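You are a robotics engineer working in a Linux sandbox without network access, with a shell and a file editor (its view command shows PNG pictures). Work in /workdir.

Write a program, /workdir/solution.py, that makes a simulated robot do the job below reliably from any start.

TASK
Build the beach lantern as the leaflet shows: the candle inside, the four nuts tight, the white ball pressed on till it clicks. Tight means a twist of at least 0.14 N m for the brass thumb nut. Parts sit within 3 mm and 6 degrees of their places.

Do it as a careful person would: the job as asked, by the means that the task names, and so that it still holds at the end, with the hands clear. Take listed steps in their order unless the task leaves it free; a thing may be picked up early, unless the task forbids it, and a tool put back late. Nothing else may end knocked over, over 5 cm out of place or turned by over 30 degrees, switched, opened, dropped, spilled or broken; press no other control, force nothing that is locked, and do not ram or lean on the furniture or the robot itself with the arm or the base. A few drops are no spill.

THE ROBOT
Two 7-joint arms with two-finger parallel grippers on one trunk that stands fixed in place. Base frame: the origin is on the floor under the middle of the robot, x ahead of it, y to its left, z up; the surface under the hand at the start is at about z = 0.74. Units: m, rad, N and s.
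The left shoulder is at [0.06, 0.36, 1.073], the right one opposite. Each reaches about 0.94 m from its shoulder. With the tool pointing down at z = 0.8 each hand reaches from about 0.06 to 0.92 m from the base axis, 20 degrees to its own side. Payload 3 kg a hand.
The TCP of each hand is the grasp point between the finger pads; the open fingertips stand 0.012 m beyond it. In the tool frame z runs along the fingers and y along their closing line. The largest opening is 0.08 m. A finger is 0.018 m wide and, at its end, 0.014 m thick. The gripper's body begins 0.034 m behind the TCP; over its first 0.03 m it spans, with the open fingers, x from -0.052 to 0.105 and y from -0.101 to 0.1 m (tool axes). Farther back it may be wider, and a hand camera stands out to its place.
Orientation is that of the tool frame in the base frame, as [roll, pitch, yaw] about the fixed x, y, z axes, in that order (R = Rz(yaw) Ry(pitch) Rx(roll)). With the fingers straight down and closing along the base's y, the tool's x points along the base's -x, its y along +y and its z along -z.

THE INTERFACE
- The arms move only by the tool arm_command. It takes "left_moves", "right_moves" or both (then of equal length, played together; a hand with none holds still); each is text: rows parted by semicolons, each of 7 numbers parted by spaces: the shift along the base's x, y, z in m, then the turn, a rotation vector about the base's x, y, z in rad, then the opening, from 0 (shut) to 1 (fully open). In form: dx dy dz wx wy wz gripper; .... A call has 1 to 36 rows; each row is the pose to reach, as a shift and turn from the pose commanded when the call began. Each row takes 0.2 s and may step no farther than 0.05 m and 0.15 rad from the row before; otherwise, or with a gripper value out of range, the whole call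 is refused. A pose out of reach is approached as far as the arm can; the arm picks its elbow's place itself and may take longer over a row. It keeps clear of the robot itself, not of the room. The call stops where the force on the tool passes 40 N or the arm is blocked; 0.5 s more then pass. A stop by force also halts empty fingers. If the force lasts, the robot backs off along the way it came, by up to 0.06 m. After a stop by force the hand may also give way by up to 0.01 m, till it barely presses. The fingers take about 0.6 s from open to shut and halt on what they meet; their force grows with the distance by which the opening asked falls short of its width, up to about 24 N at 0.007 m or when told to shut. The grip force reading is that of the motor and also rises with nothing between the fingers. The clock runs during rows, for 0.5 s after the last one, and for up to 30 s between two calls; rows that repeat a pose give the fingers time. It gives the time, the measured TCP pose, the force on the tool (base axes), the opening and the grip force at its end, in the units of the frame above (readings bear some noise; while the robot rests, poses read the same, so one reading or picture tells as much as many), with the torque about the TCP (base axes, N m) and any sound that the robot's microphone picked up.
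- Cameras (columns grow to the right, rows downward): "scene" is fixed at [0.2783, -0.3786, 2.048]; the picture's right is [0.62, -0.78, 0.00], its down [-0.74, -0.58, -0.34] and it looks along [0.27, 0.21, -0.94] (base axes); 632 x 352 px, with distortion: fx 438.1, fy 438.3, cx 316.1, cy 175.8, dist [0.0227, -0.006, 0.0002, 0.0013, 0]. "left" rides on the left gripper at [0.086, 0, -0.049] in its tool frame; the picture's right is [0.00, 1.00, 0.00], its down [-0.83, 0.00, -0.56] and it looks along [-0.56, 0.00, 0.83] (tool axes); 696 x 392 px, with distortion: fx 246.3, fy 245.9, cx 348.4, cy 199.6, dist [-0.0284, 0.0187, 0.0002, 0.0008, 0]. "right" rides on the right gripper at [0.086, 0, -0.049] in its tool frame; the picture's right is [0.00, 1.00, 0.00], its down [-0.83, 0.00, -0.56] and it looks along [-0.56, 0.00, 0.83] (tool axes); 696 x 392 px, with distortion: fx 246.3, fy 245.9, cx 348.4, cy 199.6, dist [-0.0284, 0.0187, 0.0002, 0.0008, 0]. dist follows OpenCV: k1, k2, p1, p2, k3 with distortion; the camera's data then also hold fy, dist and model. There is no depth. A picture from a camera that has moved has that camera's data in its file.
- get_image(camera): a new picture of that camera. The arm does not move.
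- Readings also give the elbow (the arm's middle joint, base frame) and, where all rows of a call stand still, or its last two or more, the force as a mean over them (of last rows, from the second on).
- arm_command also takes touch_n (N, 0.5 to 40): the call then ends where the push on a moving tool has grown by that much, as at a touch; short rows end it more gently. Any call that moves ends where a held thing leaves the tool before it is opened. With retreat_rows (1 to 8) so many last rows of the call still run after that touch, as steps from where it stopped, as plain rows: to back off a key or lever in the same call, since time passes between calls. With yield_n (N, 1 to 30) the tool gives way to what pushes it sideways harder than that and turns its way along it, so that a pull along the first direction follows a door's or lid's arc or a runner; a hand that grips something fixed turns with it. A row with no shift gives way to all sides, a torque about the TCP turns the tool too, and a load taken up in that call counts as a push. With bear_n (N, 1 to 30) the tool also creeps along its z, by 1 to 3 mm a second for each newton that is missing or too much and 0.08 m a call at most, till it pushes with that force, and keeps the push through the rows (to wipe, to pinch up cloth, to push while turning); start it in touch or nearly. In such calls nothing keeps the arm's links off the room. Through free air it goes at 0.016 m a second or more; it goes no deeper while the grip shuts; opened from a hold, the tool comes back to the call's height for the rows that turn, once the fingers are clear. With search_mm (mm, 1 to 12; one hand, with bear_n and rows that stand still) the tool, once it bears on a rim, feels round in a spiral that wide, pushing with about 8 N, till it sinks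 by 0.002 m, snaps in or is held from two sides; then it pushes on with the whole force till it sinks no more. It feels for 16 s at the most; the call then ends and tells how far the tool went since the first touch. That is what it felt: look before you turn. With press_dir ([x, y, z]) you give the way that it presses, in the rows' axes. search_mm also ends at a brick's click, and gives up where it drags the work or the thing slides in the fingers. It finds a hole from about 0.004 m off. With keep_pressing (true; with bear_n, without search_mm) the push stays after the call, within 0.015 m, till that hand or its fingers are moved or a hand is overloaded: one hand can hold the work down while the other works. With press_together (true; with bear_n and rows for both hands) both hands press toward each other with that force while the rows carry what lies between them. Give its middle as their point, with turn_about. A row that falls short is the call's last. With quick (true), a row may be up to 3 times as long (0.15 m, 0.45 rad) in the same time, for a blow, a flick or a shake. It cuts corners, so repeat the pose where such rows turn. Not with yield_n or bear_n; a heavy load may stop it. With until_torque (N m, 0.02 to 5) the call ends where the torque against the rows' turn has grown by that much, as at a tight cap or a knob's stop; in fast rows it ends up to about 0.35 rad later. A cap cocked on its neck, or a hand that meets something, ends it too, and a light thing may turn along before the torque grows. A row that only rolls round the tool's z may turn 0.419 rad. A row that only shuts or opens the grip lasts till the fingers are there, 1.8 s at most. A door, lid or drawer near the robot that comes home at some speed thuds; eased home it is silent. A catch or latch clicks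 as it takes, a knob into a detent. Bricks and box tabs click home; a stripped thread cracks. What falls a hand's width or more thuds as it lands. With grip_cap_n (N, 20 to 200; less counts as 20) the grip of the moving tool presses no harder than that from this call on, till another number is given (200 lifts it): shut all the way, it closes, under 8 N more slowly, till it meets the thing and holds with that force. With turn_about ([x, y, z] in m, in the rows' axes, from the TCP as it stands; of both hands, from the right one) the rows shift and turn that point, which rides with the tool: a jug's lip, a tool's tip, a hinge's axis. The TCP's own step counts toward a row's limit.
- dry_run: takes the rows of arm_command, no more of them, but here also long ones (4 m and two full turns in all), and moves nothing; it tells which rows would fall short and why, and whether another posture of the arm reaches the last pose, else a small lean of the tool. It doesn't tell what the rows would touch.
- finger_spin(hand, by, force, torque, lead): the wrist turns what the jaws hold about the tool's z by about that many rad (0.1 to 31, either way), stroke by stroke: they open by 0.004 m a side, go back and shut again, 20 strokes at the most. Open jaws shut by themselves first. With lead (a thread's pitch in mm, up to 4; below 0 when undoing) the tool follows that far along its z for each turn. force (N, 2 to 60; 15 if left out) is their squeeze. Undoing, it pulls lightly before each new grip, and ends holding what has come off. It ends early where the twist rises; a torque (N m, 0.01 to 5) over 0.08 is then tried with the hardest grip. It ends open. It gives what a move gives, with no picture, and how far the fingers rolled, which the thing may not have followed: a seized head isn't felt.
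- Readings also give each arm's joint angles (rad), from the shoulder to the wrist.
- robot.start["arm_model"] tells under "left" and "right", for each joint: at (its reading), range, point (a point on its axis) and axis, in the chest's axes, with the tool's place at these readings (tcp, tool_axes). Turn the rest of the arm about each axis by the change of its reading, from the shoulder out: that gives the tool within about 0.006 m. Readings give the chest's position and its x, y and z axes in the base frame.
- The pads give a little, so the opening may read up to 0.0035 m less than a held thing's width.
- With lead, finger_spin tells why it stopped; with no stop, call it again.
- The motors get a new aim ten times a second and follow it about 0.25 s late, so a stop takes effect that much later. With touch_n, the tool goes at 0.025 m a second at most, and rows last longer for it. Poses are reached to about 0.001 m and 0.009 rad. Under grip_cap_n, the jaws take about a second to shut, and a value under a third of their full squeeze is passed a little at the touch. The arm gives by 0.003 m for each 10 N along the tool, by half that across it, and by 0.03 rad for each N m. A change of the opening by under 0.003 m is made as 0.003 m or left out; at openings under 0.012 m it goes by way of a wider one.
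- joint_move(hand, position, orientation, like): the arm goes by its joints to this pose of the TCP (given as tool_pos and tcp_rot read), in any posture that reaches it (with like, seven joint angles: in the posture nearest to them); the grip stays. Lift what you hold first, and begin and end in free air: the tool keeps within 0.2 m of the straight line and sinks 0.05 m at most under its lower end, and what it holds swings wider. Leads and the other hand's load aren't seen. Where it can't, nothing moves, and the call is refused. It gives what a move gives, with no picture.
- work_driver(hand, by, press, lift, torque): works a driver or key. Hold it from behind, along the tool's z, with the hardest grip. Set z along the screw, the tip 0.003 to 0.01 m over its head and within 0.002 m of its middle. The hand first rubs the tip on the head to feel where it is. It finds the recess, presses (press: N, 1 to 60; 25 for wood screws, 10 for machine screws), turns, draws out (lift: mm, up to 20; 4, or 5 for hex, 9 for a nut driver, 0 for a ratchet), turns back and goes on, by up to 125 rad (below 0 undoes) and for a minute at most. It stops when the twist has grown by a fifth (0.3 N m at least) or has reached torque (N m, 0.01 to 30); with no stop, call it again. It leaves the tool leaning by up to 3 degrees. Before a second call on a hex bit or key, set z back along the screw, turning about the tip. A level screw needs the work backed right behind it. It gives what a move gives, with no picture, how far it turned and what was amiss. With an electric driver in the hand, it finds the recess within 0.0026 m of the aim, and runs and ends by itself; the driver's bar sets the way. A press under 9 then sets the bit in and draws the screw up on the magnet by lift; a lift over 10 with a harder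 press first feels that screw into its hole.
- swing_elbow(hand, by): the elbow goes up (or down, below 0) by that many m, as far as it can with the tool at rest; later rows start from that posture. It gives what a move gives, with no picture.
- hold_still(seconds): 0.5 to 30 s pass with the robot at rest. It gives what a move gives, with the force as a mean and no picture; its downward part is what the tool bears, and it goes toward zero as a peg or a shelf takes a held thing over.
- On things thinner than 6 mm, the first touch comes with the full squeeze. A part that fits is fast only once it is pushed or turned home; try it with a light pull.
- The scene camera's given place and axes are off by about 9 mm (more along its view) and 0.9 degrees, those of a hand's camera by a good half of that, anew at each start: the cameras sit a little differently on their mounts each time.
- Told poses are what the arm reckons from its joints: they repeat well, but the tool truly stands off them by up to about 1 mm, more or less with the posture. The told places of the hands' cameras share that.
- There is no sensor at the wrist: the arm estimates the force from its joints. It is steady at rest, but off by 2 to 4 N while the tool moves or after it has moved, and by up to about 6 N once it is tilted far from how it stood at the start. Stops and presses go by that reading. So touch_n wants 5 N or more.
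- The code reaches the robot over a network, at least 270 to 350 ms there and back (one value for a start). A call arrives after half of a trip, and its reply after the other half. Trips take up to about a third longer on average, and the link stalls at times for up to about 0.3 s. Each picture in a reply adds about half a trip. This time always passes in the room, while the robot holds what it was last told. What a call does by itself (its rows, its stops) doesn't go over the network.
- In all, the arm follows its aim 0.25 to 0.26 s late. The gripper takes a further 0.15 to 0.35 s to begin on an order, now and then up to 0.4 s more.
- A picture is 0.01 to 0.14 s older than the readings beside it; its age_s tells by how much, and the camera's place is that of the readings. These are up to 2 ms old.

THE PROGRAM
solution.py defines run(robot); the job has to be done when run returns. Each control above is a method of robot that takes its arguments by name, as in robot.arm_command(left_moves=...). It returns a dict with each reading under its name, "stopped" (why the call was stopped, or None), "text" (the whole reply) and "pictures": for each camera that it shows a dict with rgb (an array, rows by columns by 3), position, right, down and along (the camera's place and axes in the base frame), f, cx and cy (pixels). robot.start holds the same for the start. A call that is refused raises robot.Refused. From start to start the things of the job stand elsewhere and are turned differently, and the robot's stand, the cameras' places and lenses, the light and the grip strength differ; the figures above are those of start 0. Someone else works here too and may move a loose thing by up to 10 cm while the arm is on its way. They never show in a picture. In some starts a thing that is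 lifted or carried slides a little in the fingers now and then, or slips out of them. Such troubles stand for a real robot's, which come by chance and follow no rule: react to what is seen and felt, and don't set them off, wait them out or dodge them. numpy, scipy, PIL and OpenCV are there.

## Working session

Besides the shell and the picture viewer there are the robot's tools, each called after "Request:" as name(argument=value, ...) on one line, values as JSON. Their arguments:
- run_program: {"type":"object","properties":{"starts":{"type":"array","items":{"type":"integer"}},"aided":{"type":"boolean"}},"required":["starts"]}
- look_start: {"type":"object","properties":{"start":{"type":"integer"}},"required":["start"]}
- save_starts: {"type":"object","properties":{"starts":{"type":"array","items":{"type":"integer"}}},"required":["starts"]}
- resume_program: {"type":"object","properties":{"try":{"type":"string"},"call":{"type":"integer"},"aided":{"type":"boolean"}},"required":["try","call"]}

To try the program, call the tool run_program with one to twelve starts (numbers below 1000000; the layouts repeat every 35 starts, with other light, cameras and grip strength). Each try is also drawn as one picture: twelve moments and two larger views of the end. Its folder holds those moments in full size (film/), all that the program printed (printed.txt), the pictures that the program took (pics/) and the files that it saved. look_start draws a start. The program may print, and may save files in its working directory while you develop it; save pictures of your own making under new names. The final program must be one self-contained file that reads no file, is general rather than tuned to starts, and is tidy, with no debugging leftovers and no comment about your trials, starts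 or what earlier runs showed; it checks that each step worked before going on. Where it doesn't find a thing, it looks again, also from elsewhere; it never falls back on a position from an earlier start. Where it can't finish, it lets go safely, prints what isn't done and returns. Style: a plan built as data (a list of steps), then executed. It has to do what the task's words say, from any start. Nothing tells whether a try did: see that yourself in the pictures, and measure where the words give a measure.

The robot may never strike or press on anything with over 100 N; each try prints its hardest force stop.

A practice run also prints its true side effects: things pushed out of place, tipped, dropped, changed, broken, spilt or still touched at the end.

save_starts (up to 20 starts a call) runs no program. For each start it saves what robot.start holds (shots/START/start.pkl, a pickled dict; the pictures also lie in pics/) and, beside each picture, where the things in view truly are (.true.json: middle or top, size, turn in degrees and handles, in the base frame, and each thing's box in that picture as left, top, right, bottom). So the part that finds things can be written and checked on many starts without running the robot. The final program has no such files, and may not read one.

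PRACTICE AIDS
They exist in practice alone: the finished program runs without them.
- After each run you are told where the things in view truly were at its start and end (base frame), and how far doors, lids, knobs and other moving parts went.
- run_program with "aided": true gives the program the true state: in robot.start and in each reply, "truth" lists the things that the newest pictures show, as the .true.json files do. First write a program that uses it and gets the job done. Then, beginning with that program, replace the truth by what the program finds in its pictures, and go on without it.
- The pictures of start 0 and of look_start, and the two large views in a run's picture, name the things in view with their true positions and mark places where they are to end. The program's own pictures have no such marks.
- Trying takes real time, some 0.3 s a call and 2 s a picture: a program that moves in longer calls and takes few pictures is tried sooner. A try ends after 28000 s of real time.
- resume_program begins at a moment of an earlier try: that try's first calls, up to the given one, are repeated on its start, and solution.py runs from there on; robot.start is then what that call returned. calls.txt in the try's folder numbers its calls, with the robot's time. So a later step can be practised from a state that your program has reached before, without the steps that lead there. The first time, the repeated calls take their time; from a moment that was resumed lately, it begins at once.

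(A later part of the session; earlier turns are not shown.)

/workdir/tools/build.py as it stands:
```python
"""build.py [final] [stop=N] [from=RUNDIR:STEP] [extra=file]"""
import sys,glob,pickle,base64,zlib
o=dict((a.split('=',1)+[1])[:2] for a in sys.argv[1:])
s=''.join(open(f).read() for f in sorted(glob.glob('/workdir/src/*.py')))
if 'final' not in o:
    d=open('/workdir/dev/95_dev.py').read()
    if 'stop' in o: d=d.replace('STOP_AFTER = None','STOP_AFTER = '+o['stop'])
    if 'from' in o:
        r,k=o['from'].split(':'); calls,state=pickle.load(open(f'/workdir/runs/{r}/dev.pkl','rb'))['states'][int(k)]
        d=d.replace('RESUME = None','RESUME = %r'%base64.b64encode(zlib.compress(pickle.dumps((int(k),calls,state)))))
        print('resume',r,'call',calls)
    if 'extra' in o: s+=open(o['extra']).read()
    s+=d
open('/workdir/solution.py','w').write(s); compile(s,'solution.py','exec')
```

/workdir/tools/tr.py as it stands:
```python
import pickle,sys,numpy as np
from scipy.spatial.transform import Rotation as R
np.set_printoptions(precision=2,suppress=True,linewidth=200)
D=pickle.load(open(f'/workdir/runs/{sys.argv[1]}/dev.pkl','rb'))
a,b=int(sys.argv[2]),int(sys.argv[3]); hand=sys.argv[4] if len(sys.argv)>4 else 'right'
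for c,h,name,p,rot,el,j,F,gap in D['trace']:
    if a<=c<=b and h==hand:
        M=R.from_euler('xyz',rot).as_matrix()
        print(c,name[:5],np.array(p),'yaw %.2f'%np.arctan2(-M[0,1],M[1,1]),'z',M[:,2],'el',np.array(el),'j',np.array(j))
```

```bash
cd /workdir; cat tools/det3.py; cp -r tools/scenes /tmp/scenes_bak; (time timeout 560 python3 tools/det3.py) 2>&1 | cut -c1-200 | tail -60
```

```text
"""det3.py [RUN ...]: identify() on the first survey of dev runs, against the truth"""
exec(open('/workdir/tools/show.py').read().split("if __name__")[0])
NAMES={BASE:'lantern base',FRAME:'top frame',POST:'grooved post',PANE:'sea-glass pane',HOOD:'copper hood',CANDLE:'cream votive candle',CUP:'brass candle cup',NUT:'brass thumb nut',BALL:'ball'}
def truth_of(s):
    T={}
    for f in glob.glob(f'/workdir/shots/{s%35}/pics/*.true.json'):
        for t in json.load(open(f))['things']: T[(t['name'],tuple(t['centre']))]=t
    return list(T.values())
def views_of(run):
    if '_' not in run:
        s=int(run); V,arms,truth=load(s,False); sv=[v for v in V if v.tag=='survey']
        for a in arms.values(): a.wood=unit(np.median([v.wood for v in sv if v.arm is a],axis=0))
        calibrate(V,[(K,candidates(sv,K,((0.3,1.0),(-0.6,0.36)))[0][1]) for K in(BASE,FRAME)]); return s,V,truth
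    s=int(run.split('start')[1]); return s,[getview(run,i) for i in dev(run)['surveys'][0]],truth_of(s)
def job(run):
    s,V,truth=views_of(run); t0=time.time()
    sc=Scene(); sc.furnish(V); sc.identify(V); sc.add_racks(); out=[]
    for K,n in NAMES.items():
        T=[tp(truth,n,k) for k in range(sum(t['name']==n for t in truth))]; P=[p.place for p in sc.of_kind(K)]; E=[];Y=[]
        for t in T:
            if not P: break
            p=min(P,key=lambda p:apart(t,p)); c=carry(p,[0,0,K.shape.height/2])
            E.append(np.linalg.norm(c[:2]-t[:2,3])*1e3 if K is not NUT else np.linalg.norm(p[:3,3]-t[:3,3])*1e3)
            if K.turns: Y.append(abs(np.degrees(wrapped(yaw_of(p)-yaw_of(t),2*np.pi/(1 if K is POST else K.turns)))))
        e,y=max(E or [0]),max(Y or [0])
        if K is NUT:
            e=max(min(np.linalg.norm(p.middle-t['centre']) for p in sc.of_kind(K)) for t in truth if t['name']==n)*1e3
            out+=['strip' for p in sc.of_kind(K) if p.stands and p.place[2,3]>0.744]+['tilt %.0f at %s'%(np.degrees(np.arccos(p.place[2,2])),p.middle) for p in sc.of_kind(K) if not p.stands]
        if len(P)!=K.count or e>2.5 or y>4: out.append('%s%s %.1f%s'%(K.name[-5:],'' if len(P)==K.count else ' ONLY %d'%len(P),e,' y%d'%y if Y else ''))
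    pickle.dump(dict(bounds=sc.bounds,fixtures=[(so.corners,p) for so,p in sc.fixtures],parts=[(p.kind.name,p.place) for p in sc.loose]),open(f'/workdir/tools/scenes/{s%35}.pkl','wb'))
    return '%s %s %s %.0fs'%(run,'|'.join(out),'ball %s leaf %s fx %d'%([p.place[:2,3] for p in sc.of_kind(BALL)],sc.fixtures[0][1][:2,3],len(sc.fixtures)),time.time()-t0)
if __name__=='__main__':
    import multiprocessing as mp
    for r in mp.Pool(2).imap(job,sys.argv[1:] or [str(s) for s in SETS]+['011_start3','011_start16']): print(r,flush=True)
0  ball [array([ 0.783, -0.413])] leaf [ 0.846 -0.102] fx 6 25s
1  ball [array([ 0.748, -0.1  ])] leaf [ 0.896 -0.15 ] fx 6 18s
3  ball [array([ 0.883, -0.456])] leaf [ 0.895 -0.049] fx 6 26s
9 strip ball [array([ 0.84 , -0.377])] leaf [ 0.937 -0.026] fx 6 30s
11  ball [array([ 0.796, -0.359])] leaf [ 0.845 -0.047] fx 6 19s
21  ball [array([ 0.617, -0.319])] leaf [ 0.845 -0.05 ] fx 6 25s
4 post 1.3 y6 ball [array([ 0.569, -0.166])] leaf [ 0.896 -0.051] fx 6 23s
7 pane 2.6 y0|strip ball [array([ 0.534, -0.351])] leaf [ 0.892 -0.011] fx 6 31s
10  ball [array([ 0.639, -0.027])] leaf [ 0.844 -0.047] fx 6 25s
13 post 1.0 y4 ball [array([ 0.601, -0.112])] leaf [ 0.887 -0.03 ] fx 6 27s
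16  ball [array([ 0.698, -0.186])] leaf [ 0.94  -0.033] fx 6 20s
19  ball [array([ 0.611, -0.267])] leaf [ 0.881 -0.045] fx 6 22s
22  ball [array([ 0.564, -0.182])] leaf [ 0.893 -0.071] fx 6 21s
25 strip ball [array([ 0.528, -0.12 ])] leaf [ 0.847 -0.049] fx 6 30s
27  ball [array([ 0.893, -0.411])] leaf [ 0.883 -0.059] fx 6 18s
30  ball [array([ 0.675, -0.407])] leaf [ 0.886 -0.052] fx 6 20s
32  ball [array([ 0.813, -0.041])] leaf [ 0.947 -0.098] fx 6 30s
011_start3  ball [array([ 0.883, -0.456])] leaf [ 0.896 -0.05 ] fx 6 25s
011_start16  ball [array([ 0.698, -0.186])] leaf [ 0.941 -0.034] fx 6 23s

real	4m41.429s
user	8m54.723s
sys	0m2.451s
```

```bash
cd /workdir; python3 tools/build.py; cp -r src /tmp/src_026
```

```text
(no output)
```

Request:
run_program(starts=[145,152,158,163,171,142,148,154,160,166,173,146])

```text
start 145: the program ran to its end; ended at 1781 s after 634 calls; force stops 0; side effects: none; picture: runs/026_start145/film.png
truly, at the start (base frame, m): lantern base middle [0.679, -0.023, 0.809], turned 88.0 degrees; grooved post middle [0.62, 0.122, 0.802], turned -75.0 degrees; sea-glass pane middle [0.781, 0.091, 0.795], turned -6.0 degrees; grooved post middle [0.608, 0.17, 0.802], turned -75.0 degrees; sea-glass pane middle [0.786, 0.14, 0.795], turned -6.0 degrees; grooved post middle [0.595, 0.218, 0.802], turned -75.0 degrees; sea-glass pane middle [0.791, 0.19, 0.795], turned -6.0 degrees; grooved post middle [0.582, 0.267, 0.802], turned -75.0 degrees; sea-glass pane middle [0.796, 0.24, 0.795], turned -6.0 degrees; brass candle cup middle [0.597, -0.238, 0.749], turned -68.0 degrees; cream votive candle middle [0.494, -0.281, 0.769], turned 95.0 degrees; top frame middle [0.774, -0.291, 0.745], turned -96.0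 degrees; copper hood middle [0.919, -0.378, 0.768], turned -84.0 degrees; brass thumb nut middle [0.767, -0.144, 0.746], turned -76.0 degrees; brass thumb nut middle [0.613, -0.125, 0.746], turned -15.0 degrees; brass thumb nut middle [0.86, -0.036, 0.749], turned 80.0 degrees
truly, at the end (base frame, m): lantern base middle [0.491, 0.049, 0.809], turned 103.0 degrees; grooved post middle [0.525, 0.105, 0.808], turned -166.0 degrees; sea-glass pane middle [0.48, 0.094, 0.809], turned 13.0 degrees; grooved post middle [0.546, 0.014, 0.808], turned 103.0 degrees; sea-glass pane middle [0.536, 0.059, 0.809], turned -77.0 degrees; grooved post middle [0.434, 0.084, 0.808], turned -79.0 degrees; sea-glass pane middle [0.501, 0.003, 0.809], turned 14.0 degrees; grooved post middle [0.455, -0.008, 0.808], turned 13.0 degrees; sea-glass pane middle [0.445, 0.038, 0.809], turned -77.0 degrees; brass candle cup middle [0.49, 0.049, 0.765], turned -40.0 degrees; cream votive candle middle [0.489, 0.05, 0.788], turned 124.0 degrees; top frame middle [0.491, 0.049, 0.865], turned -77.0 degrees; copper hood middle [0.919, -0.378, 0.768], turned -84.0 degrees; brass thumb nut middle [0.455, -0.008, 0.876], turned -54.0 degrees; brass thumb nut middle [0.547, 0.014, 0.876], turned -6.0 degrees; brass thumb nut middle [0.552, -0.14, 0.749], turned -58.0 degrees
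Could not slide pane 3 into its grooves: the left hand was stopped on its way.
Could not lay the top frame on: the right hand was stopped on its way.
Could not screw nut 4 on: the nut slides past its thread, so it is upside down.
Could not screw nut 4 on: the hand met something on its way to the nut.
Could not screw nut 4 on: the left hand fell short.
Could not screw nut 4 on: the left hand fell short.
Could not screw nut 4 on: the left hand fell short.
Could not screw nut 4 on: the left hand fell short.
Could not take the hands away: the left hand fell short.
Could not take the hands away: the left hand fell short.
Could not take the hands away: the left hand fell short.
Could not take the hands away: the left hand fell short.
Could not take the hands away: the left hand fell short.
Could not take the hands away: the left hand fell short.
Not done: screw nut 4 on; tighten nut 1; tighten nut 2; tighten nut 3; tighten nut 4; set the hood into the frame; set the ball on the hood's pin; press the ball till it clicks.

start 152: the program ran to its end; ended at 2196 s after 734 calls; force stops 0; side effects: none; picture: runs/026_start152/film.png
truly, at the start (base frame, m): lantern base middle [0.708, -0.042, 0.809], turned -102.0 degrees; grooved post middle [0.645, 0.102, 0.802], turned -93.0 degrees; sea-glass pane middle [0.789, 0.102, 0.795], turned 8.0 degrees; grooved post middle [0.647, 0.152, 0.802], turned -93.0 degrees; sea-glass pane middle [0.782, 0.151, 0.795], turned 8.0 degrees; grooved post middle [0.649, 0.202, 0.802], turned -93.0 degrees; sea-glass pane middle [0.775, 0.201, 0.795], turned 8.0 degrees; grooved post middle [0.652, 0.252, 0.802], turned -93.0 degrees; sea-glass pane middle [0.768, 0.25, 0.795], turned 8.0 degrees; brass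 candle cup middle [0.64, -0.335, 0.749], turned 84.0 degrees; cream votive candle middle [0.558, -0.032, 0.769], turned 118.0 degrees; top frame middle [0.766, -0.236, 0.745], turned -97.0 degrees; copper hood middle [0.708, -0.458, 0.768], turned -135.0 degrees; brass thumb nut middle [0.903, -0.303, 0.746], turned 107.0 degrees; brass thumb nut middle [0.731, -0.157, 0.75], turned -126.0 degrees; brass thumb nut middle [0.551, 0.118, 0.746], turned -125.0 degrees
truly, at the end (base frame, m): lantern base middle [0.44, -0.076, 0.809], turned -63.0 degrees; grooved post middle [0.377, -0.056, 0.808], turned -63.0 degrees; grooved post middle [0.419, -0.139, 0.808], turned 27.0 degrees; grooved post middle [0.46, -0.013, 0.808], turned -153.0 degrees; sea-glass pane middle [0.461, -0.118, 0.809], turned -153.0 degrees; grooved post middle [0.503, -0.097, 0.808], turned 117.0 degrees; sea-glass pane middle [0.398, -0.098, 0.809], turned -63.0 degrees; top frame middle [0.44, -0.076, 0.865], turned -63.0 degrees; copper hood middle [0.44, -0.075, 0.891], turned -49.0 degrees; brass thumb nut middle [0.461, -0.013, 0.876], turned -131.0 degrees; brass thumb nut middle [0.419, -0.14, 0.876], turned -126.0 degrees; brass thumb nut middle [0.377, -0.056, 0.876], turned -160.0 degrees; brass thumb nut middle [0.503, -0.097, 0.876], turned 17.0 degrees; white ball middle [0.44, -0.075, 0.919], turned 150.0 degrees
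Could not set the cup into the base: the right hand was stopped on its way.
Could not stand the candle in the cup: the candle is not where it was.
Could not stand the candle in the cup: the hand met something on its way to the candle.
Could not screw nut 4 on: the lantern is not to be seen.
The lantern is built.

start 158: the program ran to its end; ended at 1819 s after 576 calls; force stops 0; side effects: none; picture: runs/026_start158/film.png
truly, at the start (base frame, m): lantern base middle [0.703, -0.086, 0.809], turned 81.0 degrees; grooved post middle [0.654, 0.116, 0.802], turned -96.0 degrees; sea-glass pane middle [0.812, 0.093, 0.795], turned 7.0 degrees; grooved post middle [0.659, 0.166, 0.802], turned -96.0 degrees; sea-glass pane middle [0.806, 0.142, 0.795], turned 7.0 degrees; grooved post middle [0.665, 0.215, 0.802], turned -96.0 degrees; sea-glass pane middle [0.8, 0.192, 0.795], turned 7.0 degrees; grooved post middle [0.67, 0.265, 0.802], turned -96.0 degrees; sea-glass pane middle [0.794, 0.242, 0.795], turned 7.0 degrees; brass candle cup middle [0.517, -0.237, 0.749], turned -174.0 degrees; cream votive candle middle [0.66, -0.332, 0.769], turned 86.0 degrees; top frame middle [0.777, -0.237, 0.745], turned -90.0 degrees; copper hood middle [0.91, -0.376, 0.768], turned 71.0 degrees; brass thumb nut middle [0.637, 0.054, 0.746], turned -85.0 degrees; brass thumb nut middle [0.775, 0.029, 0.746], turned 116.0 degrees; brass thumb nut middle [0.726, -0.311, 0.75], turned 168.0 degrees
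truly, at the end (base frame, m): lantern base middle [0.505, 0.01, 0.809], turned 110.0 degrees; grooved post middle [0.444, 0.039, 0.808], turned -70.0 degrees; grooved post middle [0.477, -0.05, 0.808], turned 19.0 degrees; sea-glass pane middle [0.548, 0.026, 0.809], turned -70.0 degrees; grooved post middle [0.565, -0.018, 0.808], turned 110.0 degrees; sea-glass pane middle [0.521, -0.034, 0.809], turned 20.0 degrees; sea-glass pane middle [0.461, -0.006, 0.809], turned -70.0 degrees; cream votive candle middle [0.503, 0.01, 0.788], turned 122.0 degrees; top frame middle [0.505, 0.01, 0.865], turned -70.0 degrees; copper hood middle [0.504, 0.011, 0.891], turned -104.0 degrees; brass thumb nut middle [0.445, 0.038, 0.876], turned -98.0 degrees; brass thumb nut middle [0.565, -0.018, 0.876], turned 99.0 degrees; brass thumb nut middle [0.476, -0.05, 0.876], turned -157.0 degrees; brass thumb nut middle [0.533, 0.07, 0.876], turned -104.0 degrees; white ball middle [0.504, 0.011, 0.919], turned -49.0 degrees
The lantern is built.

start 163: the program ran to its end; ended at 2528 s after 1021 calls; force stops 0; side effects: none; picture: runs/026_start163/film.png
truly, at the start (base frame, m): lantern base middle [0.626, -0.112, 0.809], turned 144.0 degrees; grooved post middle [0.624, 0.028, 0.802], turned -90.0 degrees; sea-glass pane middle [0.742, 0.092, 0.795], turned 5.0 degrees; grooved post middle [0.623, 0.078, 0.802], turned -90.0 degrees; sea-glass pane middle [0.737, 0.142, 0.795], turned 5.0 degrees; grooved post middle [0.623, 0.128, 0.802], turned -90.0 degrees; sea-glass pane middle [0.733, 0.191, 0.795], turned 5.0 degrees; grooved post middle [0.623, 0.178, 0.802], turned -90.0 degrees; sea-glass pane middle [0.728, 0.241, 0.795], turned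 5.0 degrees; brass candle cup middle [0.605, -0.273, 0.749], turned -89.0 degrees; cream votive candle middle [0.46, -0.195, 0.769], turned 84.0 degrees; top frame middle [0.726, -0.312, 0.745], turned -95.0 degrees; copper hood middle [0.729, -0.453, 0.768], turned -132.0 degrees; brass thumb nut middle [0.473, 0.104, 0.746], turned 139.0 degrees; brass thumb nut middle [0.78, -0.243, 0.75], turned 22.0 degrees; brass thumb nut middle [0.474, -0.417, 0.746], turned -70.0 degrees
truly, at the end (base frame, m): lantern base middle [0.469, -0.062, 0.809], turned 167.0 degrees; grooved post middle [0.412, -0.097, 0.808], turned -13.0 degrees; sea-glass pane middle [0.48, -0.017, 0.809], turned -14.0 degrees; grooved post middle [0.434, -0.005, 0.808], turned -103.0 degrees; sea-glass pane middle [0.459, -0.108, 0.809], turned -13.0 degrees; grooved post middle [0.525, -0.027, 0.808], turned 167.0 degrees; grooved post middle [0.504, -0.119, 0.808], turned 76.0 degrees; sea-glass pane middle [0.424, -0.051, 0.809], turned -103.0 degrees; top frame middle [0.468, -0.062, 0.865], turned -103.0 degrees; copper hood middle [0.469, -0.062, 0.891], turned -85.0 degrees; brass thumb nut middle [0.504, -0.119, 0.876], turned 104.0 degrees; brass thumb nut middle [0.525, -0.027, 0.876], turned 59.0 degrees; brass thumb nut middle [0.434, -0.006, 0.876], turned -41.0 degrees; brass thumb nut middle [0.412, -0.098, 0.876], turned 95.0 degrees; white ball middle [0.696, -0.216, 0.75], turned -136.0 degrees
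Could not bring the base within reach: the fingers missed the nut.
Could not set the ball on the hood's pin: the right hand was stopped on its way.
Could not set the ball on the hood's pin: the ball won't go in.
Could not set the ball on the hood's pin: the ball won't go in.
Could not set the ball on the hood's pin: the ball won't go in.
Could not set the ball on the hood's pin: the ball won't go in.
Could not set the ball on the hood's pin: the ball won't go in.
Not done: set the ball on the hood's pin; press the ball till it clicks.

start 171: the program ran to its end; ended at 2089 s after 706 calls; force stops 0; side effects: none; picture: runs/026_start171/film.png
truly, at the start (base frame, m): lantern base middle [0.657, -0.085, 0.809], turned -78.0 degrees; grooved post middle [0.618, 0.115, 0.802], turned -86.0 degrees; sea-glass pane middle [0.717, 0.129, 0.795], turned 2.0 degrees; grooved post middle [0.615, 0.165, 0.802], turned -86.0 degrees; sea-glass pane middle [0.715, 0.179, 0.795], turned 2.0 degrees; grooved post middle [0.611, 0.215, 0.802], turned -86.0 degrees; sea-glass pane middle [0.714, 0.229, 0.795], turned 2.0 degrees; grooved post middle [0.608, 0.265, 0.802], turned -86.0 degrees; sea-glass pane middle [0.712, 0.279, 0.795], turned 2.0 degrees; brass candle cup middle [0.518, -0.105, 0.749], turned -63.0 degrees; cream votive candle middle [0.903, -0.371, 0.769], turned -37.0 degrees; top frame middle [0.738, -0.237, 0.745], turned -90.0 degrees; copper hood middle [0.63, -0.367, 0.768], turned -7.0 degrees; brass thumb nut middle [0.467, 0.034, 0.746], turned 97.0 degrees; brass thumb nut middle [0.741, 0.061, 0.749], turned -106.0 degrees; brass thumb nut middle [0.579, -0.284, 0.746], turned 9.0 degrees
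truly, at the end (base frame, m): lantern base middle [0.479, 0.04, 0.809], turned -81.0 degrees; grooved post middle [0.534, 0.001, 0.808], turned 99.0 degrees; sea-glass pane middle [0.473, 0.087, 0.809], turned 9.0 degrees; grooved post middle [0.426, 0.08, 0.808], turned -81.0 degrees; sea-glass pane middle [0.488, -0.007, 0.809], turned 9.0 degrees; grooved post middle [0.441, -0.014, 0.808], turned 9.0 degrees; sea-glass pane middle [0.527, 0.048, 0.809], turned -81.0 degrees; grooved post middle [0.519, 0.094, 0.808], turned -170.0 degrees; sea-glass pane middle [0.434, 0.034, 0.809], turned -81.0 degrees; cream votive candle middle [0.481, 0.039, 0.788], turned 31.0 degrees; top frame middle [0.48, 0.04, 0.865], turned -81.0 degrees; copper hood middle [0.481, 0.041, 0.891], turned 32.0 degrees; brass thumb nut middle [0.44, -0.013, 0.876], turned 66.0 degrees; brass thumb nut middle [0.533, 0.001, 0.876], turned -17.0 degrees; brass thumb nut middle [0.426, 0.079, 0.876], turned 41.0 degrees; brass thumb nut middle [0.519, 0.094, 0.876], turned 6.0 degrees
Could not set the cup into the base: the right hand was stopped on its way.
Could not set the cup into the base: the cup is not in the fingers.
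Could not tighten nut 2: the lantern turns with the nut.
The lantern is built.

start 142: the program ran to its end; ended at 1847 s after 613 calls; force stops 0; side effects: none; picture: runs/026_start142/film.png
truly, at the start (base frame, m): lantern base middle [0.62, -0.032, 0.809], turned -175.0 degrees; grooved post middle [0.674, 0.107, 0.802], turned -87.0 degrees; sea-glass pane middle [0.773, 0.101, 0.795], turned -1.0 degrees; grooved post middle [0.671, 0.157, 0.802], turned -87.0 degrees; sea-glass pane middle [0.774, 0.151, 0.795], turned -1.0 degrees; grooved post middle [0.668, 0.207, 0.802], turned -87.0 degrees; sea-glass pane middle [0.776, 0.201, 0.795], turned -1.0 degrees; grooved post middle [0.665, 0.257, 0.802], turned -87.0 degrees; sea-glass pane middle [0.777, 0.251, 0.795], turned -1.0 degrees; brass candle cup middle [0.596, -0.146, 0.749], turned -88.0 degrees; cream votive candle middle [0.665, -0.151, 0.769], turned -16.0 degrees; top frame middle [0.788, -0.237, 0.745], turned -90.0 degrees; copper hood middle [0.889, -0.37, 0.768], turned -23.0 degrees; brass thumb nut middle [0.733, -0.101, 0.746], turned -51.0 degrees; brass thumb nut middle [0.485, -0.028, 0.746], turned 98.0 degrees; brass thumb nut middle [0.74, -0.013, 0.746], turned 166.0 degrees
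truly, at the end (base frame, m): lantern base middle [0.507, 0.016, 0.809], turned 159.0 degrees; grooved post middle [0.446, -0.011, 0.808], turned -21.0 degrees; sea-glass pane middle [0.551, -0.001, 0.809], turned -111.0 degrees; grooved post middle [0.48, 0.077, 0.808], turned -113.0 degrees; sea-glass pane middle [0.49, -0.028, 0.809], turned -20.0 degrees; grooved post middle [0.535, -0.045, 0.808], turned 69.0 degrees; sea-glass pane middle [0.462, 0.032, 0.809], turned -111.0 degrees; grooved post middle [0.568, 0.043, 0.808], turned 161.0 degrees; sea-glass pane middle [0.524, 0.059, 0.809], turned -21.0 degrees; brass candle cup middle [0.507, 0.016, 0.765], turned -58.0 degrees; cream votive candle middle [0.506, 0.014, 0.788], turned -6.0 degrees; top frame middle [0.508, 0.017, 0.865], turned -111.0 degrees; copper hood middle [0.507, 0.018, 0.891], turned 62.0 degrees; brass thumb nut middle [0.446, -0.011, 0.876], turned -23.0 degrees; brass thumb nut middle [0.568, 0.044, 0.876], turned 77.0 degrees; brass thumb nut middle [0.534, -0.044, 0.876], turned 151.0 degrees
Could not screw nut 4 on: the lantern is not to be seen.
The lantern is built.

start 148: the program ran to its end; ended at 1692 s after 549 calls; force stops 0; side effects: none; picture: runs/026_start148/film.png
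truly, at the start (base frame, m): lantern base middle [0.528, -0.047, 0.809], turned -118.0 degrees; grooved post middle [0.655, 0.015, 0.802], turned -96.0 degrees; sea-glass pane middle [0.804, 0.059, 0.795], turned 8.0 degrees; grooved post middle [0.66, 0.065, 0.802], turned -96.0 degrees; sea-glass pane middle [0.797, 0.109, 0.795], turned 8.0 degrees; grooved post middle [0.665, 0.115, 0.802], turned -96.0 degrees; sea-glass pane middle [0.791, 0.159, 0.795], turned 8.0 degrees; grooved post middle [0.67, 0.165, 0.802], turned -96.0 degrees; sea-glass pane middle [0.784, 0.208, 0.795], turned 8.0 degrees; brass candle cup middle [0.517, -0.357, 0.749], turned 98.0 degrees; cream votive candle middle [0.592, -0.456, 0.769], turned 115.0 degrees; top frame middle [0.749, -0.299, 0.745], turned -76.0 degrees; copper hood middle [0.847, -0.476, 0.768], turned -28.0 degrees; brass thumb nut middle [0.691, 0.252, 0.746], turned -75.0 degrees; brass thumb nut middle [0.804, -0.115, 0.754], turned 68.0 degrees; brass thumb nut middle [0.68, -0.081, 0.746], turned 9.0 degrees
truly, at the end (base frame, m): lantern base middle [0.498, -0.02, 0.809], turned -93.0 degrees; grooved post middle [0.448, -0.065, 0.808], turned -3.0 degrees; grooved post middle [0.454, 0.029, 0.808], turned -93.0 degrees; grooved post middle [0.547, 0.024, 0.808], turned 177.0 degrees; sea-glass pane middle [0.495, -0.068, 0.809], turned -3.0 degrees; grooved post middle [0.542, -0.069, 0.808], turned 88.0 degrees; sea-glass pane middle [0.451, -0.017, 0.809], turned -94.0 degrees; top frame middle [0.498, -0.02, 0.865], turned -3.0 degrees; copper hood middle [0.499, -0.019, 0.891], turned 16.0 degrees; brass thumb nut middle [0.453, 0.029, 0.876], turned -127.0 degrees; brass thumb nut middle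 [0.547, 0.024, 0.876], turned 79.0 degrees; brass thumb nut middle [0.448, -0.065, 0.876], turned 20.0 degrees; brass thumb nut middle [0.542, -0.069, 0.876], turned -156.0 degrees; white ball middle [0.499, -0.019, 0.919], turned -176.0 degrees
The lantern is built.

start 154: the program ran to its end; ended at 2277 s after 777 calls; force stops 0; side effects: none; picture: runs/026_start154/film.png
truly, at the start (base frame, m): lantern base middle [0.662, -0.029, 0.809], turned -87.0 degrees; grooved post middle [0.492, 0.053, 0.802], turned -79.0 degrees; sea-glass pane middle [0.75, 0.131, 0.795], turned -3.0 degrees; grooved post middle [0.483, 0.102, 0.802], turned -79.0 degrees; sea-glass pane middle [0.752, 0.181, 0.795], turned -3.0 degrees; grooved post middle [0.473, 0.151, 0.802], turned -79.0 degrees; sea-glass pane middle [0.755, 0.231, 0.795], turned -3.0 degrees; grooved post middle [0.464, 0.2, 0.802], turned -79.0 degrees; sea-glass pane middle [0.758, 0.281, 0.795], turned -3.0 degrees; brass candle cup middle [0.476, -0.256, 0.749], turned 127.0 degrees; cream votive candle middle [0.616, -0.141, 0.769], turned -105.0 degrees; top frame middle [0.738, -0.237, 0.745], turned -90.0 degrees; copper hood middle [0.754, -0.378, 0.768], turned 132.0 degrees; brass thumb nut middle [0.714, -0.134, 0.746], turned 117.0 degrees; brass thumb nut middle [0.568, -0.308, 0.746], turned 155.0 degrees; brass thumb nut middle [0.553, -0.158, 0.746], turned -36.0 degrees
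truly, at the end (base frame, m): lantern base middle [0.439, -0.095, 0.809], turned -105.0 degrees; grooved post middle [0.382, -0.129, 0.808], turned -15.0 degrees; grooved post middle [0.473, -0.153, 0.808], turned 75.0 degrees; sea-glass pane middle [0.427, -0.141, 0.809], turned -15.0 degrees; top frame middle [0.439, -0.095, 0.865], turned -105.0 degrees; copper hood middle [0.439, -0.094, 0.891], turned 178.0 degrees; brass thumb nut middle [0.496, -0.062, 0.876], turned 117.0 degrees; brass thumb nut middle [0.406, -0.038, 0.876], turned 176.0 degrees; brass thumb nut middle [0.473, -0.153, 0.876], turned -88.0 degrees; brass thumb nut middle [0.382, -0.129, 0.876], turned -158.0 degrees; white ball middle [0.439, -0.094, 0.919], turned -23.0 degrees; peg strip middle [0.478, 0.127, 0.755], turned -79.0 degrees
Could not tighten nut 1: the nut does not grow tight.
Could not set the hood into the frame: the hood is not where it was.
Could not set the hood into the frame: the hood won't go in.
The lantern is built.

start 160: the program ran to its end; ended at 1693 s after 539 calls; force stops 0; side effects: none; picture: runs/026_start160/film.png
truly, at the start (base frame, m): lantern base middle [0.529, -0.101, 0.809], turned -177.0 degrees; grooved post middle [0.499, 0.041, 0.802], turned -114.0 degrees; sea-glass pane middle [0.766, 0.037, 0.795], turned 9.0 degrees; grooved post middle [0.519, 0.086, 0.802], turned -114.0 degrees; sea-glass pane middle [0.759, 0.086, 0.795], turned 9.0 degrees; grooved post middle [0.54, 0.132, 0.802], turned -114.0 degrees; sea-glass pane middle [0.751, 0.135, 0.795], turned 9.0 degrees; grooved post middle [0.56, 0.178, 0.802], turned -114.0 degrees; sea-glass pane middle [0.744, 0.185, 0.795], turned 9.0 degrees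; brass candle cup middle [0.563, -0.387, 0.749], turned 28.0 degrees; cream votive candle middle [0.594, -0.278, 0.769], turned 97.0 degrees; top frame middle [0.717, -0.285, 0.745], turned -81.0 degrees; copper hood middle [0.743, -0.495, 0.768], turned -12.0 degrees; brass thumb nut middle [0.703, -0.039, 0.746], turned -166.0 degrees; brass thumb nut middle [0.59, -0.215, 0.746], turned -160.0 degrees; brass thumb nut middle [0.756, -0.423, 0.746], turned -174.0 degrees
truly, at the end (base frame, m): lantern base middle [0.442, -0.08, 0.809], turned 150.0 degrees; grooved post middle [0.379, -0.097, 0.808], turned -30.0 degrees; grooved post middle [0.425, -0.016, 0.808], turned -119.0 degrees; sea-glass pane middle [0.42, -0.121, 0.809], turned -30.0 degrees; grooved post middle [0.506, -0.063, 0.808], turned 150.0 degrees; sea-glass pane middle [0.402, -0.057, 0.809], turned -120.0 degrees; grooved post middle [0.46, -0.144, 0.808], turned 59.0 degrees; sea-glass pane middle [0.466, -0.04, 0.809], turned -30.0 degrees; top frame middle [0.443, -0.08, 0.865], turned -30.0 degrees; copper hood middle [0.443, -0.079, 0.891], turned 63.0 degrees; brass thumb nut middle [0.507, -0.062, 0.876], turned -179.0 degrees; brass thumb nut middle [0.46, -0.144, 0.876], turned -158.0 degrees; brass thumb nut middle [0.425, -0.016, 0.876], turned -137.0 degrees; brass thumb nut middle [0.378, -0.097, 0.876], turned 22.0 degrees; white ball middle [0.443, -0.079, 0.919], turned -78.0 degrees; peg strip middle [0.529, 0.109, 0.755], turned -114.0 degrees
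The lantern is built.

start 166: the program ran to its end; ended at 1902 s after 650 calls; force stops 0; side effects: none; picture: runs/026_start166/film.png
truly, at the start (base frame, m): lantern base middle [0.649, -0.09, 0.809], turned 18.0 degrees; grooved post middle [0.642, 0.041, 0.802], turned -84.0 degrees; sea-glass pane middle [0.753, 0.051, 0.795], turned -4.0 degrees; grooved post middle [0.637, 0.091, 0.802], turned -84.0 degrees; sea-glass pane middle [0.756, 0.101, 0.795], turned -4.0 degrees; grooved post middle [0.632, 0.141, 0.802], turned -84.0 degrees; sea-glass pane middle [0.76, 0.151, 0.795], turned -4.0 degrees; grooved post middle [0.626, 0.19, 0.802], turned -84.0 degrees; sea-glass pane middle [0.763, 0.201, 0.795], turned -4.0 degrees; brass candle cup middle [0.605, -0.259, 0.749], turned -117.0 degrees; cream votive candle middle [0.672, -0.457, 0.769], turned 12.0 degrees; top frame middle [0.724, -0.294, 0.745], turned -1.0 degrees; copper hood middle [0.474, -0.27, 0.768], turned 2.0 degrees; brass thumb nut middle [0.64, 0.269, 0.746], turned 63.0 degrees; brass thumb nut middle [0.456, 0.042, 0.746], turned 12.0 degrees; brass thumb nut middle [0.53, -0.1, 0.746], turned -132.0 degrees
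truly, at the end (base frame, m): lantern base middle [0.486, 0.022, 0.809], turned 1.0 degrees; grooved post middle [0.534, -0.025, 0.808], turned 92.0 degrees; sea-glass pane middle [0.486, -0.026, 0.809], turned 1.0 degrees; grooved post middle [0.438, 0.068, 0.808], turned -88.0 degrees; sea-glass pane middle [0.439, 0.02, 0.809], turned -89.0 degrees; grooved post middle [0.44, -0.027, 0.808], turned 1.0 degrees; sea-glass pane middle [0.485, 0.069, 0.809], turned 1.0 degrees; brass candle cup middle [0.486, 0.021, 0.765], turned -71.0 degrees; cream votive candle middle [0.486, 0.019, 0.788], turned 57.0 degrees; top frame middle [0.486, 0.022, 0.865], turned 1.0 degrees; copper hood middle [0.487, 0.023, 0.891], turned 34.0 degrees; brass thumb nut middle [0.44, -0.026, 0.876], turned 18.0 degrees; brass thumb nut middle [0.534, -0.025, 0.876], turned -131.0 degrees; brass thumb nut middle [0.532, 0.069, 0.876], turned -11.0 degrees; white ball middle [0.487, 0.023, 0.919], turned -118.0 degrees
Could not tighten nut 3: the lantern is not where it was.
The lantern is built.

start 173: the program ran to its end; ended at 1828 s after 606 calls; force stops 0; side effects: none; picture: runs/026_start173/film.png
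truly, at the start (base frame, m): lantern base middle [0.535, -0.109, 0.809], turned -133.0 degrees; grooved post middle [0.553, 0.042, 0.802], turned -90.0 degrees; sea-glass pane middle [0.759, 0.061, 0.795], turned 13.0 degrees; grooved post middle [0.552, 0.092, 0.802], turned -90.0 degrees; sea-glass pane middle [0.747, 0.11, 0.795], turned 13.0 degrees; grooved post middle [0.552, 0.142, 0.802], turned -90.0 degrees; sea-glass pane middle [0.736, 0.158, 0.795], turned 13.0 degrees; grooved post middle [0.552, 0.192, 0.802], turned -90.0 degrees; sea-glass pane middle [0.724, 0.207, 0.795], turned 13.0 degrees; brass candle cup middle [0.877, -0.36, 0.749], turned -120.0 degrees; cream votive candle middle [0.714, -0.027, 0.769], turned 86.0 degrees; top frame middle [0.744, -0.275, 0.745], turned -94.0 degrees; copper hood middle [0.572, -0.493, 0.768], turned 106.0 degrees; brass thumb nut middle [0.596, -0.267, 0.746], turned -19.0 degrees; brass thumb nut middle [0.764, -0.026, 0.754], turned 54.0 degrees; brass thumb nut middle [0.659, -0.075, 0.746], turned -84.0 degrees
truly, at the end (base frame, m): lantern base middle [0.436, -0.089, 0.809], turned -162.0 degrees; grooved post middle [0.377, -0.059, 0.808], turned -71.0 degrees; grooved post middle [0.406, -0.149, 0.808], turned 18.0 degrees; sea-glass pane middle [0.451, -0.134, 0.809], turned 18.0 degrees; grooved post middle [0.495, -0.119, 0.808], turned 109.0 degrees; sea-glass pane middle [0.422, -0.045, 0.809], turned 18.0 degrees; grooved post middle [0.466, -0.03, 0.808], turned -162.0 degrees; sea-glass pane middle [0.392, -0.103, 0.809], turned -72.0 degrees; top frame middle [0.436, -0.088, 0.865], turned -72.0 degrees; copper hood middle [0.437, -0.088, 0.891], turned -176.0 degrees; brass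 thumb nut middle [0.465, -0.03, 0.876], turned -17.0 degrees; brass thumb nut middle [0.495, -0.119, 0.876], turned 31.0 degrees; brass thumb nut middle [0.376, -0.059, 0.876], turned -88.0 degrees; brass thumb nut middle [0.406, -0.148, 0.876], turned 131.0 degrees; white ball middle [0.437, -0.088, 0.919], turned -42.0 degrees; peg strip middle [0.552, 0.117, 0.755], turned -90.0 degrees
The lantern is built.

start 146: the program ran to its end; ended at 1974 s after 640 calls; force stops 0; side effects: none; picture: runs/026_start146/film.png
truly, at the start (base frame, m): lantern base middle [0.58, -0.068, 0.809], turned -110.0 degrees; grooved post middle [0.723, 0.101, 0.802], turned -91.0 degrees; sea-glass pane middle [0.821, 0.139, 0.795], turned -1.0 degrees; grooved post middle [0.725, 0.151, 0.802], turned -91.0 degrees; sea-glass pane middle [0.822, 0.189, 0.795], turned -1.0 degrees; grooved post middle [0.726, 0.201, 0.802], turned -91.0 degrees; sea-glass pane middle [0.824, 0.239, 0.795], turned -1.0 degrees; grooved post middle [0.727, 0.251, 0.802], turned -91.0 degrees; sea-glass pane middle [0.825, 0.289, 0.795], turned -1.0 degrees; brass candle cup middle [0.644, 0.091, 0.749], turned -42.0 degrees; cream votive candle middle [0.69, -0.268, 0.769], turned 91.0 degrees; top frame middle [0.838, -0.238, 0.745], turned -90.0 degrees; copper hood middle [0.882, -0.403, 0.768], turned 122.0 degrees; brass thumb nut middle [0.809, -0.098, 0.746], turned -158.0 degrees; brass thumb nut middle [0.694, -0.079, 0.746], turned 61.0 degrees; brass thumb nut middle [0.632, -0.183, 0.746], turned -94.0 degrees
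truly, at the end (base frame, m): lantern base middle [0.522, -0.024, 0.809], turned -70.0 degrees; grooved post middle [0.462, 0.004, 0.808], turned -69.0 degrees; sea-glass pane middle [0.506, 0.02, 0.809], turned -160.0 degrees; grooved post middle [0.494, -0.085, 0.808], turned 20.0 degrees; grooved post middle [0.549, 0.037, 0.808], turned -156.0 degrees; sea-glass pane middle [0.537, -0.069, 0.809], turned -159.0 degrees; grooved post middle [0.582, -0.052, 0.808], turned 111.0 degrees; sea-glass pane middle [0.478, -0.04, 0.809], turned -70.0 degrees; top frame middle [0.522, -0.024, 0.865], turned -70.0 degrees; copper hood middle [0.522, -0.023, 0.891], turned -143.0 degrees; brass thumb nut middle [0.549, 0.037, 0.876], turned -161.0 degrees; brass thumb nut middle [0.582, -0.052, 0.876], turned 65.0 degrees; brass thumb nut middle [0.494, -0.084, 0.876], turned -96.0 degrees; brass thumb nut middle [0.461, 0.004, 0.876], turned -37.0 degrees; white ball middle [0.522, -0.023, 0.919], turned -114.0 degrees
Could not stand the candle in the cup: the candle is not where it was.
The lantern is built.
```

```bash
cd /workdir; grep -n -E "RIGHTING|RAISED|STEP 1[3-9]|FOUND|found|PROUD nut|blocked" runs/026_start145/log.txt | cut -c1-240 | head -70
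```

```text
2:[46 82] FOUND base:679,-23 rame:773,-291 post:620,122 post:608,170 post:582,267 post:595,219 pane:796,239 pane:786,139 pane:791,189 pane:781,89 hood:919,-379 ndle:493,-281 cup:597,-239 nut:768,-145 nut:523,-85 nut/1.42:866,-36 nut:613,-12
115:[244 526] RAISED Trouble('the left hand was stopped on its way')
116:[269 577] FOUND rame:774,-292 pane:781,89 pane:784,140 hood:919,-379 nut:523,-85 nut:767,-145 nut/1.61:866,-38 nut:613,-125 ball:641,-347
147:[322 695] RAISED Trouble('the right hand was stopped on its way')
148:[348 748] FOUND rame:773,-288 hood:919,-379 nut:522,-84 nut:767,-144 nut/1.40:866,-36 nut:613,-125 ball:641,-347
162:[369 791] STEP 13 screw nut 1 on
173:[386 825] PROUD nut 5.3
181:[402 990] STEP 14 screw nut 2 on
192:[417 1016] PROUD nut 5.8
200:[433 1180] STEP 15 screw nut 3 on
211:[448 1206] PROUD nut 5.6
219:[464 1375] STEP 16 screw nut 4 on
220:[474 1398] found nut 854.2,-35.5,749.2 lean 1.57 sh 0.87
221:[474 1398] RIGHTING nut right cost 9.5 lean 1.57>0.40 | 855.8,-35.7,756.7 z 0.5,-0.1,-0.9 bend 0.58 roll 0.47 turn -1.65 | 620,-120,756.8 z -0.6,0,-0.8 bend 1.46 roll 0.20 turn -1.04
225:[511 1484] FOUND hood:919,-379 nut:619,-119 ball:641,-347
236:[527 1522] PROUD nut 1.1
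238:[532 1538] RAISED Trouble('the nut slides past its thread, so it is upside down')
239:[555 1585] FOUND hood:919,-379 nut/3.14:620,-120 ball:641,-348
240:[555 1585] STEP 16 screw nut 4 on
241:[567 1615] found nut 619.2,-120.4,740.3 lean 0.00 sh 0.76
242:[567 1615] RIGHTING nut right cost 25.2 lean 3.14>1.90 | 625.3,-119.7,756.7 z -0.5,-0.1,-0.9 bend 1.32 roll 0.13 turn 2.17 | 560,-140,759.2 z -0.6,-0.3,-0.8 bend 1.43 roll 0.06 turn -0.73
246:[605 1708] FOUND hood:919,-379 nut/1.57:556,-137 ball:641,-347
247:[617 1744] found nut 546.4,-143.3,750.2 lean 1.57 sh 0.81
248:[617 1744] RIGHTING nut left cost 6.8 lean 1.58>0.40 | 546.6,-143.2,756.8 z 0.6,0.3,-0.8 bend 0.90 roll 0.97 turn -0.18 | 440,-140,756.8 z -0.4,0.2,-0.9 bend 1.22 roll 0.16 turn -2.09
252:[624 1768] RAISED Trouble('the hand met something on its way to the nut')
254:[629 1775] RAISED Trouble('the left hand fell short')
```

```bash
cd /workdir; n=$(grep -n "STEP 22" runs/026_start163/log.txt | head -1 | cut -d: -f1); tail -n +$n runs/026_start163/log.txt | cut -c1-200 | head -50
```

```text
[555 1716] STEP 22 set the ball on the hood's pin
[557 1722] f345 ball 622.1,-398.5,739.8 y-0.0 d0.6 sh 0.97 29
[559 1725] f346 ball 622,-398.3,739.7 y-0.0 d0.3 sh 0.88 55
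[563 1735] R  {} 517.1,-168.9,966.2 F 0.8,-0.5,1.9 gap 0.0 stopped in row 9 (right hand): the held thing left the tool; the commanded pose is now the measured one {'heard': 'thud'}
[563 1735] RAISED Trouble('the right hand was stopped on its way')
[587 1784] FOUND ball:694,-216
[587 1784] STEP 22 set the ball on the hood's pin
[589 1791] f348 ball 694.2,-215,740.1 y0.0 d0.8 sh 1.00 30
[591 1794] f349 ball 694.1,-214.9,740.2 y0.0 d0.1 sh 1.00 62
[596 1805] f350 held ball d 0.5,-0.4,-1.1 0,0,0 gap 0.0203
[596 1805] f351 lantern 469.3,-61.9 y77.2 d 0.9,0.7 sh 0.72 305
[596 1805] f352 guide 469.1,-61.2 y77.2 d -0.1,0.7 sh 0.76 97
[598 1807] f353 held ball d 0.6,-0.1,-0.4 0,0,0 gap 0.0203
[598 1807] f354 lantern 469.1,-61.8 y77.3 d -0.2,0.1 sh 0.74 312
[598 1807] f355 guide 469,-61.1 y77.3 d -0.1,0.7 sh 0.72 92
[600 1810] seated 469.4,-60,920.9 left to go 0.2,0.1 rot 0,0,0 
[601 1813] R   469.7,-60.6,931.9 F 2,-1.1,1.4 gap 0.0203 TOUCH 
[605 1817] f356 held ball d 0.1,0,0 0,0,0 gap 0.0203
[605 1817] f357 lantern 468.9,-62.1 y77.2 d -0.2,-0.2 sh 0.72 314
[605 1817] f358 guide 468.8,-61.4 y77.2 d 0,0.6 sh 0.77 99
[607 1819] f359 held ball d -0.2,0,0.1 0,0,0 gap 0.0203
[607 1819] f360 lantern 469,-62.1 y77.2 d 0.1,-0.1 sh 0.71 308
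[607 1819] f361 guide 469,-61.6 y77.2 d 0,0.6 sh 0.78 100
[609 1822] seated 469.3,-60.5,921 left to go -0.4,-0.8 rot 0,0,0 
[610 1825] R   470.4,-61,931.8 F 1.9,-1.1,1.2 gap 0.0203 TOUCH 
[614 1829] f362 held ball d 0.1,-0.1,0 0,0,0 gap 0.0203
[614 1829] f363 lantern 468.9,-62.1 y77.3 d -0.1,0 sh 0.71 306
[614 1829] f364 guide 468.7,-61.6 y77.3 d -0.1,0.6 sh 0.84 108
[616 1831] f365 held ball d 0,0,0 0,0,0 gap 0.0203
[616 1831] f366 lantern 468.8,-62 y77.2 d -0.1,0.1 sh 0.71 301
[616 1831] f367 guide 468.7,-61.5 y77.2 d -0.1,0.5 sh 0.80 103
[618 1834] seated 468.4,-61.1,920.9 left to go -0.2,0.3 rot 0,0,0 (0.001, 0)
[619 1837] R   468.9,-61.7,931.9 F 1.1,-2.3,1.8 gap 0.0203 TOUCH 
[623 1841] f368 held ball d 0.1,0,0 0,0,0 gap 0.0203
[623 1841] f369 lantern 469.3,-62.2 y77.2 d 0.5,-0.2 sh 0.72 318
[623 1841] f370 guide 469.2,-61.4 y77.2 d -0.1,0.8 sh 0.73 94
[625 1843] f371 held ball d 0,0,0 0,0,0 gap 0.0203
[625 1843] f372 lantern 469.2,-62.1 y77.2 d -0.1,0.1 sh 0.74 305
[625 1843] f373 guide 469,-61.6 y77.2 d -0.2,0.5 sh 0.85 109
[627 1846] seated 470.1,-59.7,920.9 left to go 0.6,0.6 rot 0,0,0 (-0.001, 0)
[628 1849] R   470.3,-60.6,931.8 F 0.4,-1,2.4 gap 0.0203 TOUCH 
[632 1853] f374 held ball d 0,0,-0.1 0,0,0 gap 0.0203
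[632 1853] f375 lantern 469,-62.2 y77.3 d -0.2,-0.1 sh 0.74 315
[632 1853] f376 guide 468.8,-61.7 y77.3 d -0.2,0.5 sh 0.86 110
[634 1855] f377 held ball d 0.1,0,0 0,0,0 gap 0.0203
[634 1855] f378 lantern 469.1,-62 y77.2 d 0.1,0.2 sh 0.71 289
[634 1855] f379 guide 469,-61.4 y77.2 d -0.1,0.6 sh 0.79 102
[636 1858] seated 468.9,-59.5,920.8 left to go 0.3,-0.1 rot 0,0,0 (0, 0.0008)
[637 1861] R   469,-60,931.7 F 1.3,-0.4,0.4 gap 0.0203 TOUCH 
[641 1865] f380 held ball d 0,0,0 0,0,0 gap 0.0203
```

```bash
cd /workdir; sed -n 246,262p runs/026_start145/log.txt | cut -c1-330; python3 tools/tr.py 026_start145 610 640 left; tail -12 runs/026_start145/calls.txt | cut -c1-300
```

```text
[605 1708] FOUND hood:919,-379 nut/1.57:556,-137 ball:641,-347
[617 1744] found nut 546.4,-143.3,750.2 lean 1.57 sh 0.81
[617 1744] RIGHTING nut left cost 6.8 lean 1.58>0.40 | 546.6,-143.2,756.8 z 0.6,0.3,-0.8 bend 0.90 roll 0.97 turn -0.18 | 440,-140,756.8 z -0.4,0.2,-0.9 bend 1.22 roll 0.16 turn -2.09
[621 1762] f205 nut 556.3,-138,748.2 y31.0 d0.9 sh 0.77 30
[623 1766] f206 nut 556.4,-138.6,744.9 y31.0 d0.6 sh 0.87 63
[624 1768] L   546.5,-145.9,755.4 F 1.8,-0.5,0.8 gap 0.0299 TOUCH 
[624 1768] RAISED Trouble('the hand met something on its way to the nut')
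[628 1774] STEP 24 take the hands away
[629 1775] RAISED Trouble('the left hand fell short')
[634 1780] END 237 MB
620 arm_c [ 0.55 -0.14  0.82] yaw -2.60 z [ 0.57  0.34 -0.75] el [0.27 0.15 1.22] j [ 0.7   0.86  0.31  1.54 -1.18  1.07 -0.93]
622 arm_c [ 0.55 -0.14  0.77] yaw -2.60 z [ 0.61  0.37 -0.7 ] el [0.27 0.14 1.19] j [ 0.76  0.96  0.26  1.49 -1.24  1.09 -0.86]
624 arm_c [ 0.55 -0.15  0.76] yaw -2.59 z [ 0.61  0.38 -0.7 ] el [0.27 0.13 1.18] j [ 0.77  1.    0.25  1.45 -1.24  1.09 -0.84]
625 arm_c [ 0.55 -0.14  0.9 ] yaw -2.59 z [ 0.61  0.37 -0.7 ] el [0.24 0.16 1.26] j [ 0.73  0.71  0.31  1.57 -1.13  1.18 -0.99]
626 arm_c [ 0.55 -0.15  0.9 ] yaw -2.59 z [ 0.61  0.37 -0.7 ] el [0.24 0.16 1.26] j [ 0.73  0.71  0.3   1.57 -1.13  1.18 -0.99]
627 arm_c [ 0.55 -0.15  0.9 ] yaw -2.59 z [ 0.61  0.37 -0.7 ] el [0.24 0.16 1.26] j [ 0.73  0.71  0.3   1.57 -1.13  1.18 -0.99]
628 arm_c [ 0.55 -0.15  0.9 ] yaw -2.59 z [ 0.61  0.37 -0.7 ] el [0.24 0.16 1.26] j [ 0.73  0.71  0.3   1.57 -1.13  1.18 -0.99]
629 arm_c [ 0.55 -0.15  0.9 ] yaw -2.59 z [ 0.61  0.37 -0.7 ] el [0.24 0.16 1.26] j [ 0.73  0.71  0.3   1.57 -1.13  1.18 -0.99]
623 1766.0 s get_image
624 1768.5 s arm_command
625 1771.2 s arm_command
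626 1772.2 s arm_command
627 1773.2 s arm_command
628 1774.3 s arm_command
629 1775.3 s arm_command
630 1776.4 s arm_command
631 1777.5 s arm_command
632 1778.5 s arm_command
633 1779.5 s arm_command
634 1780.5 s arm_command
```

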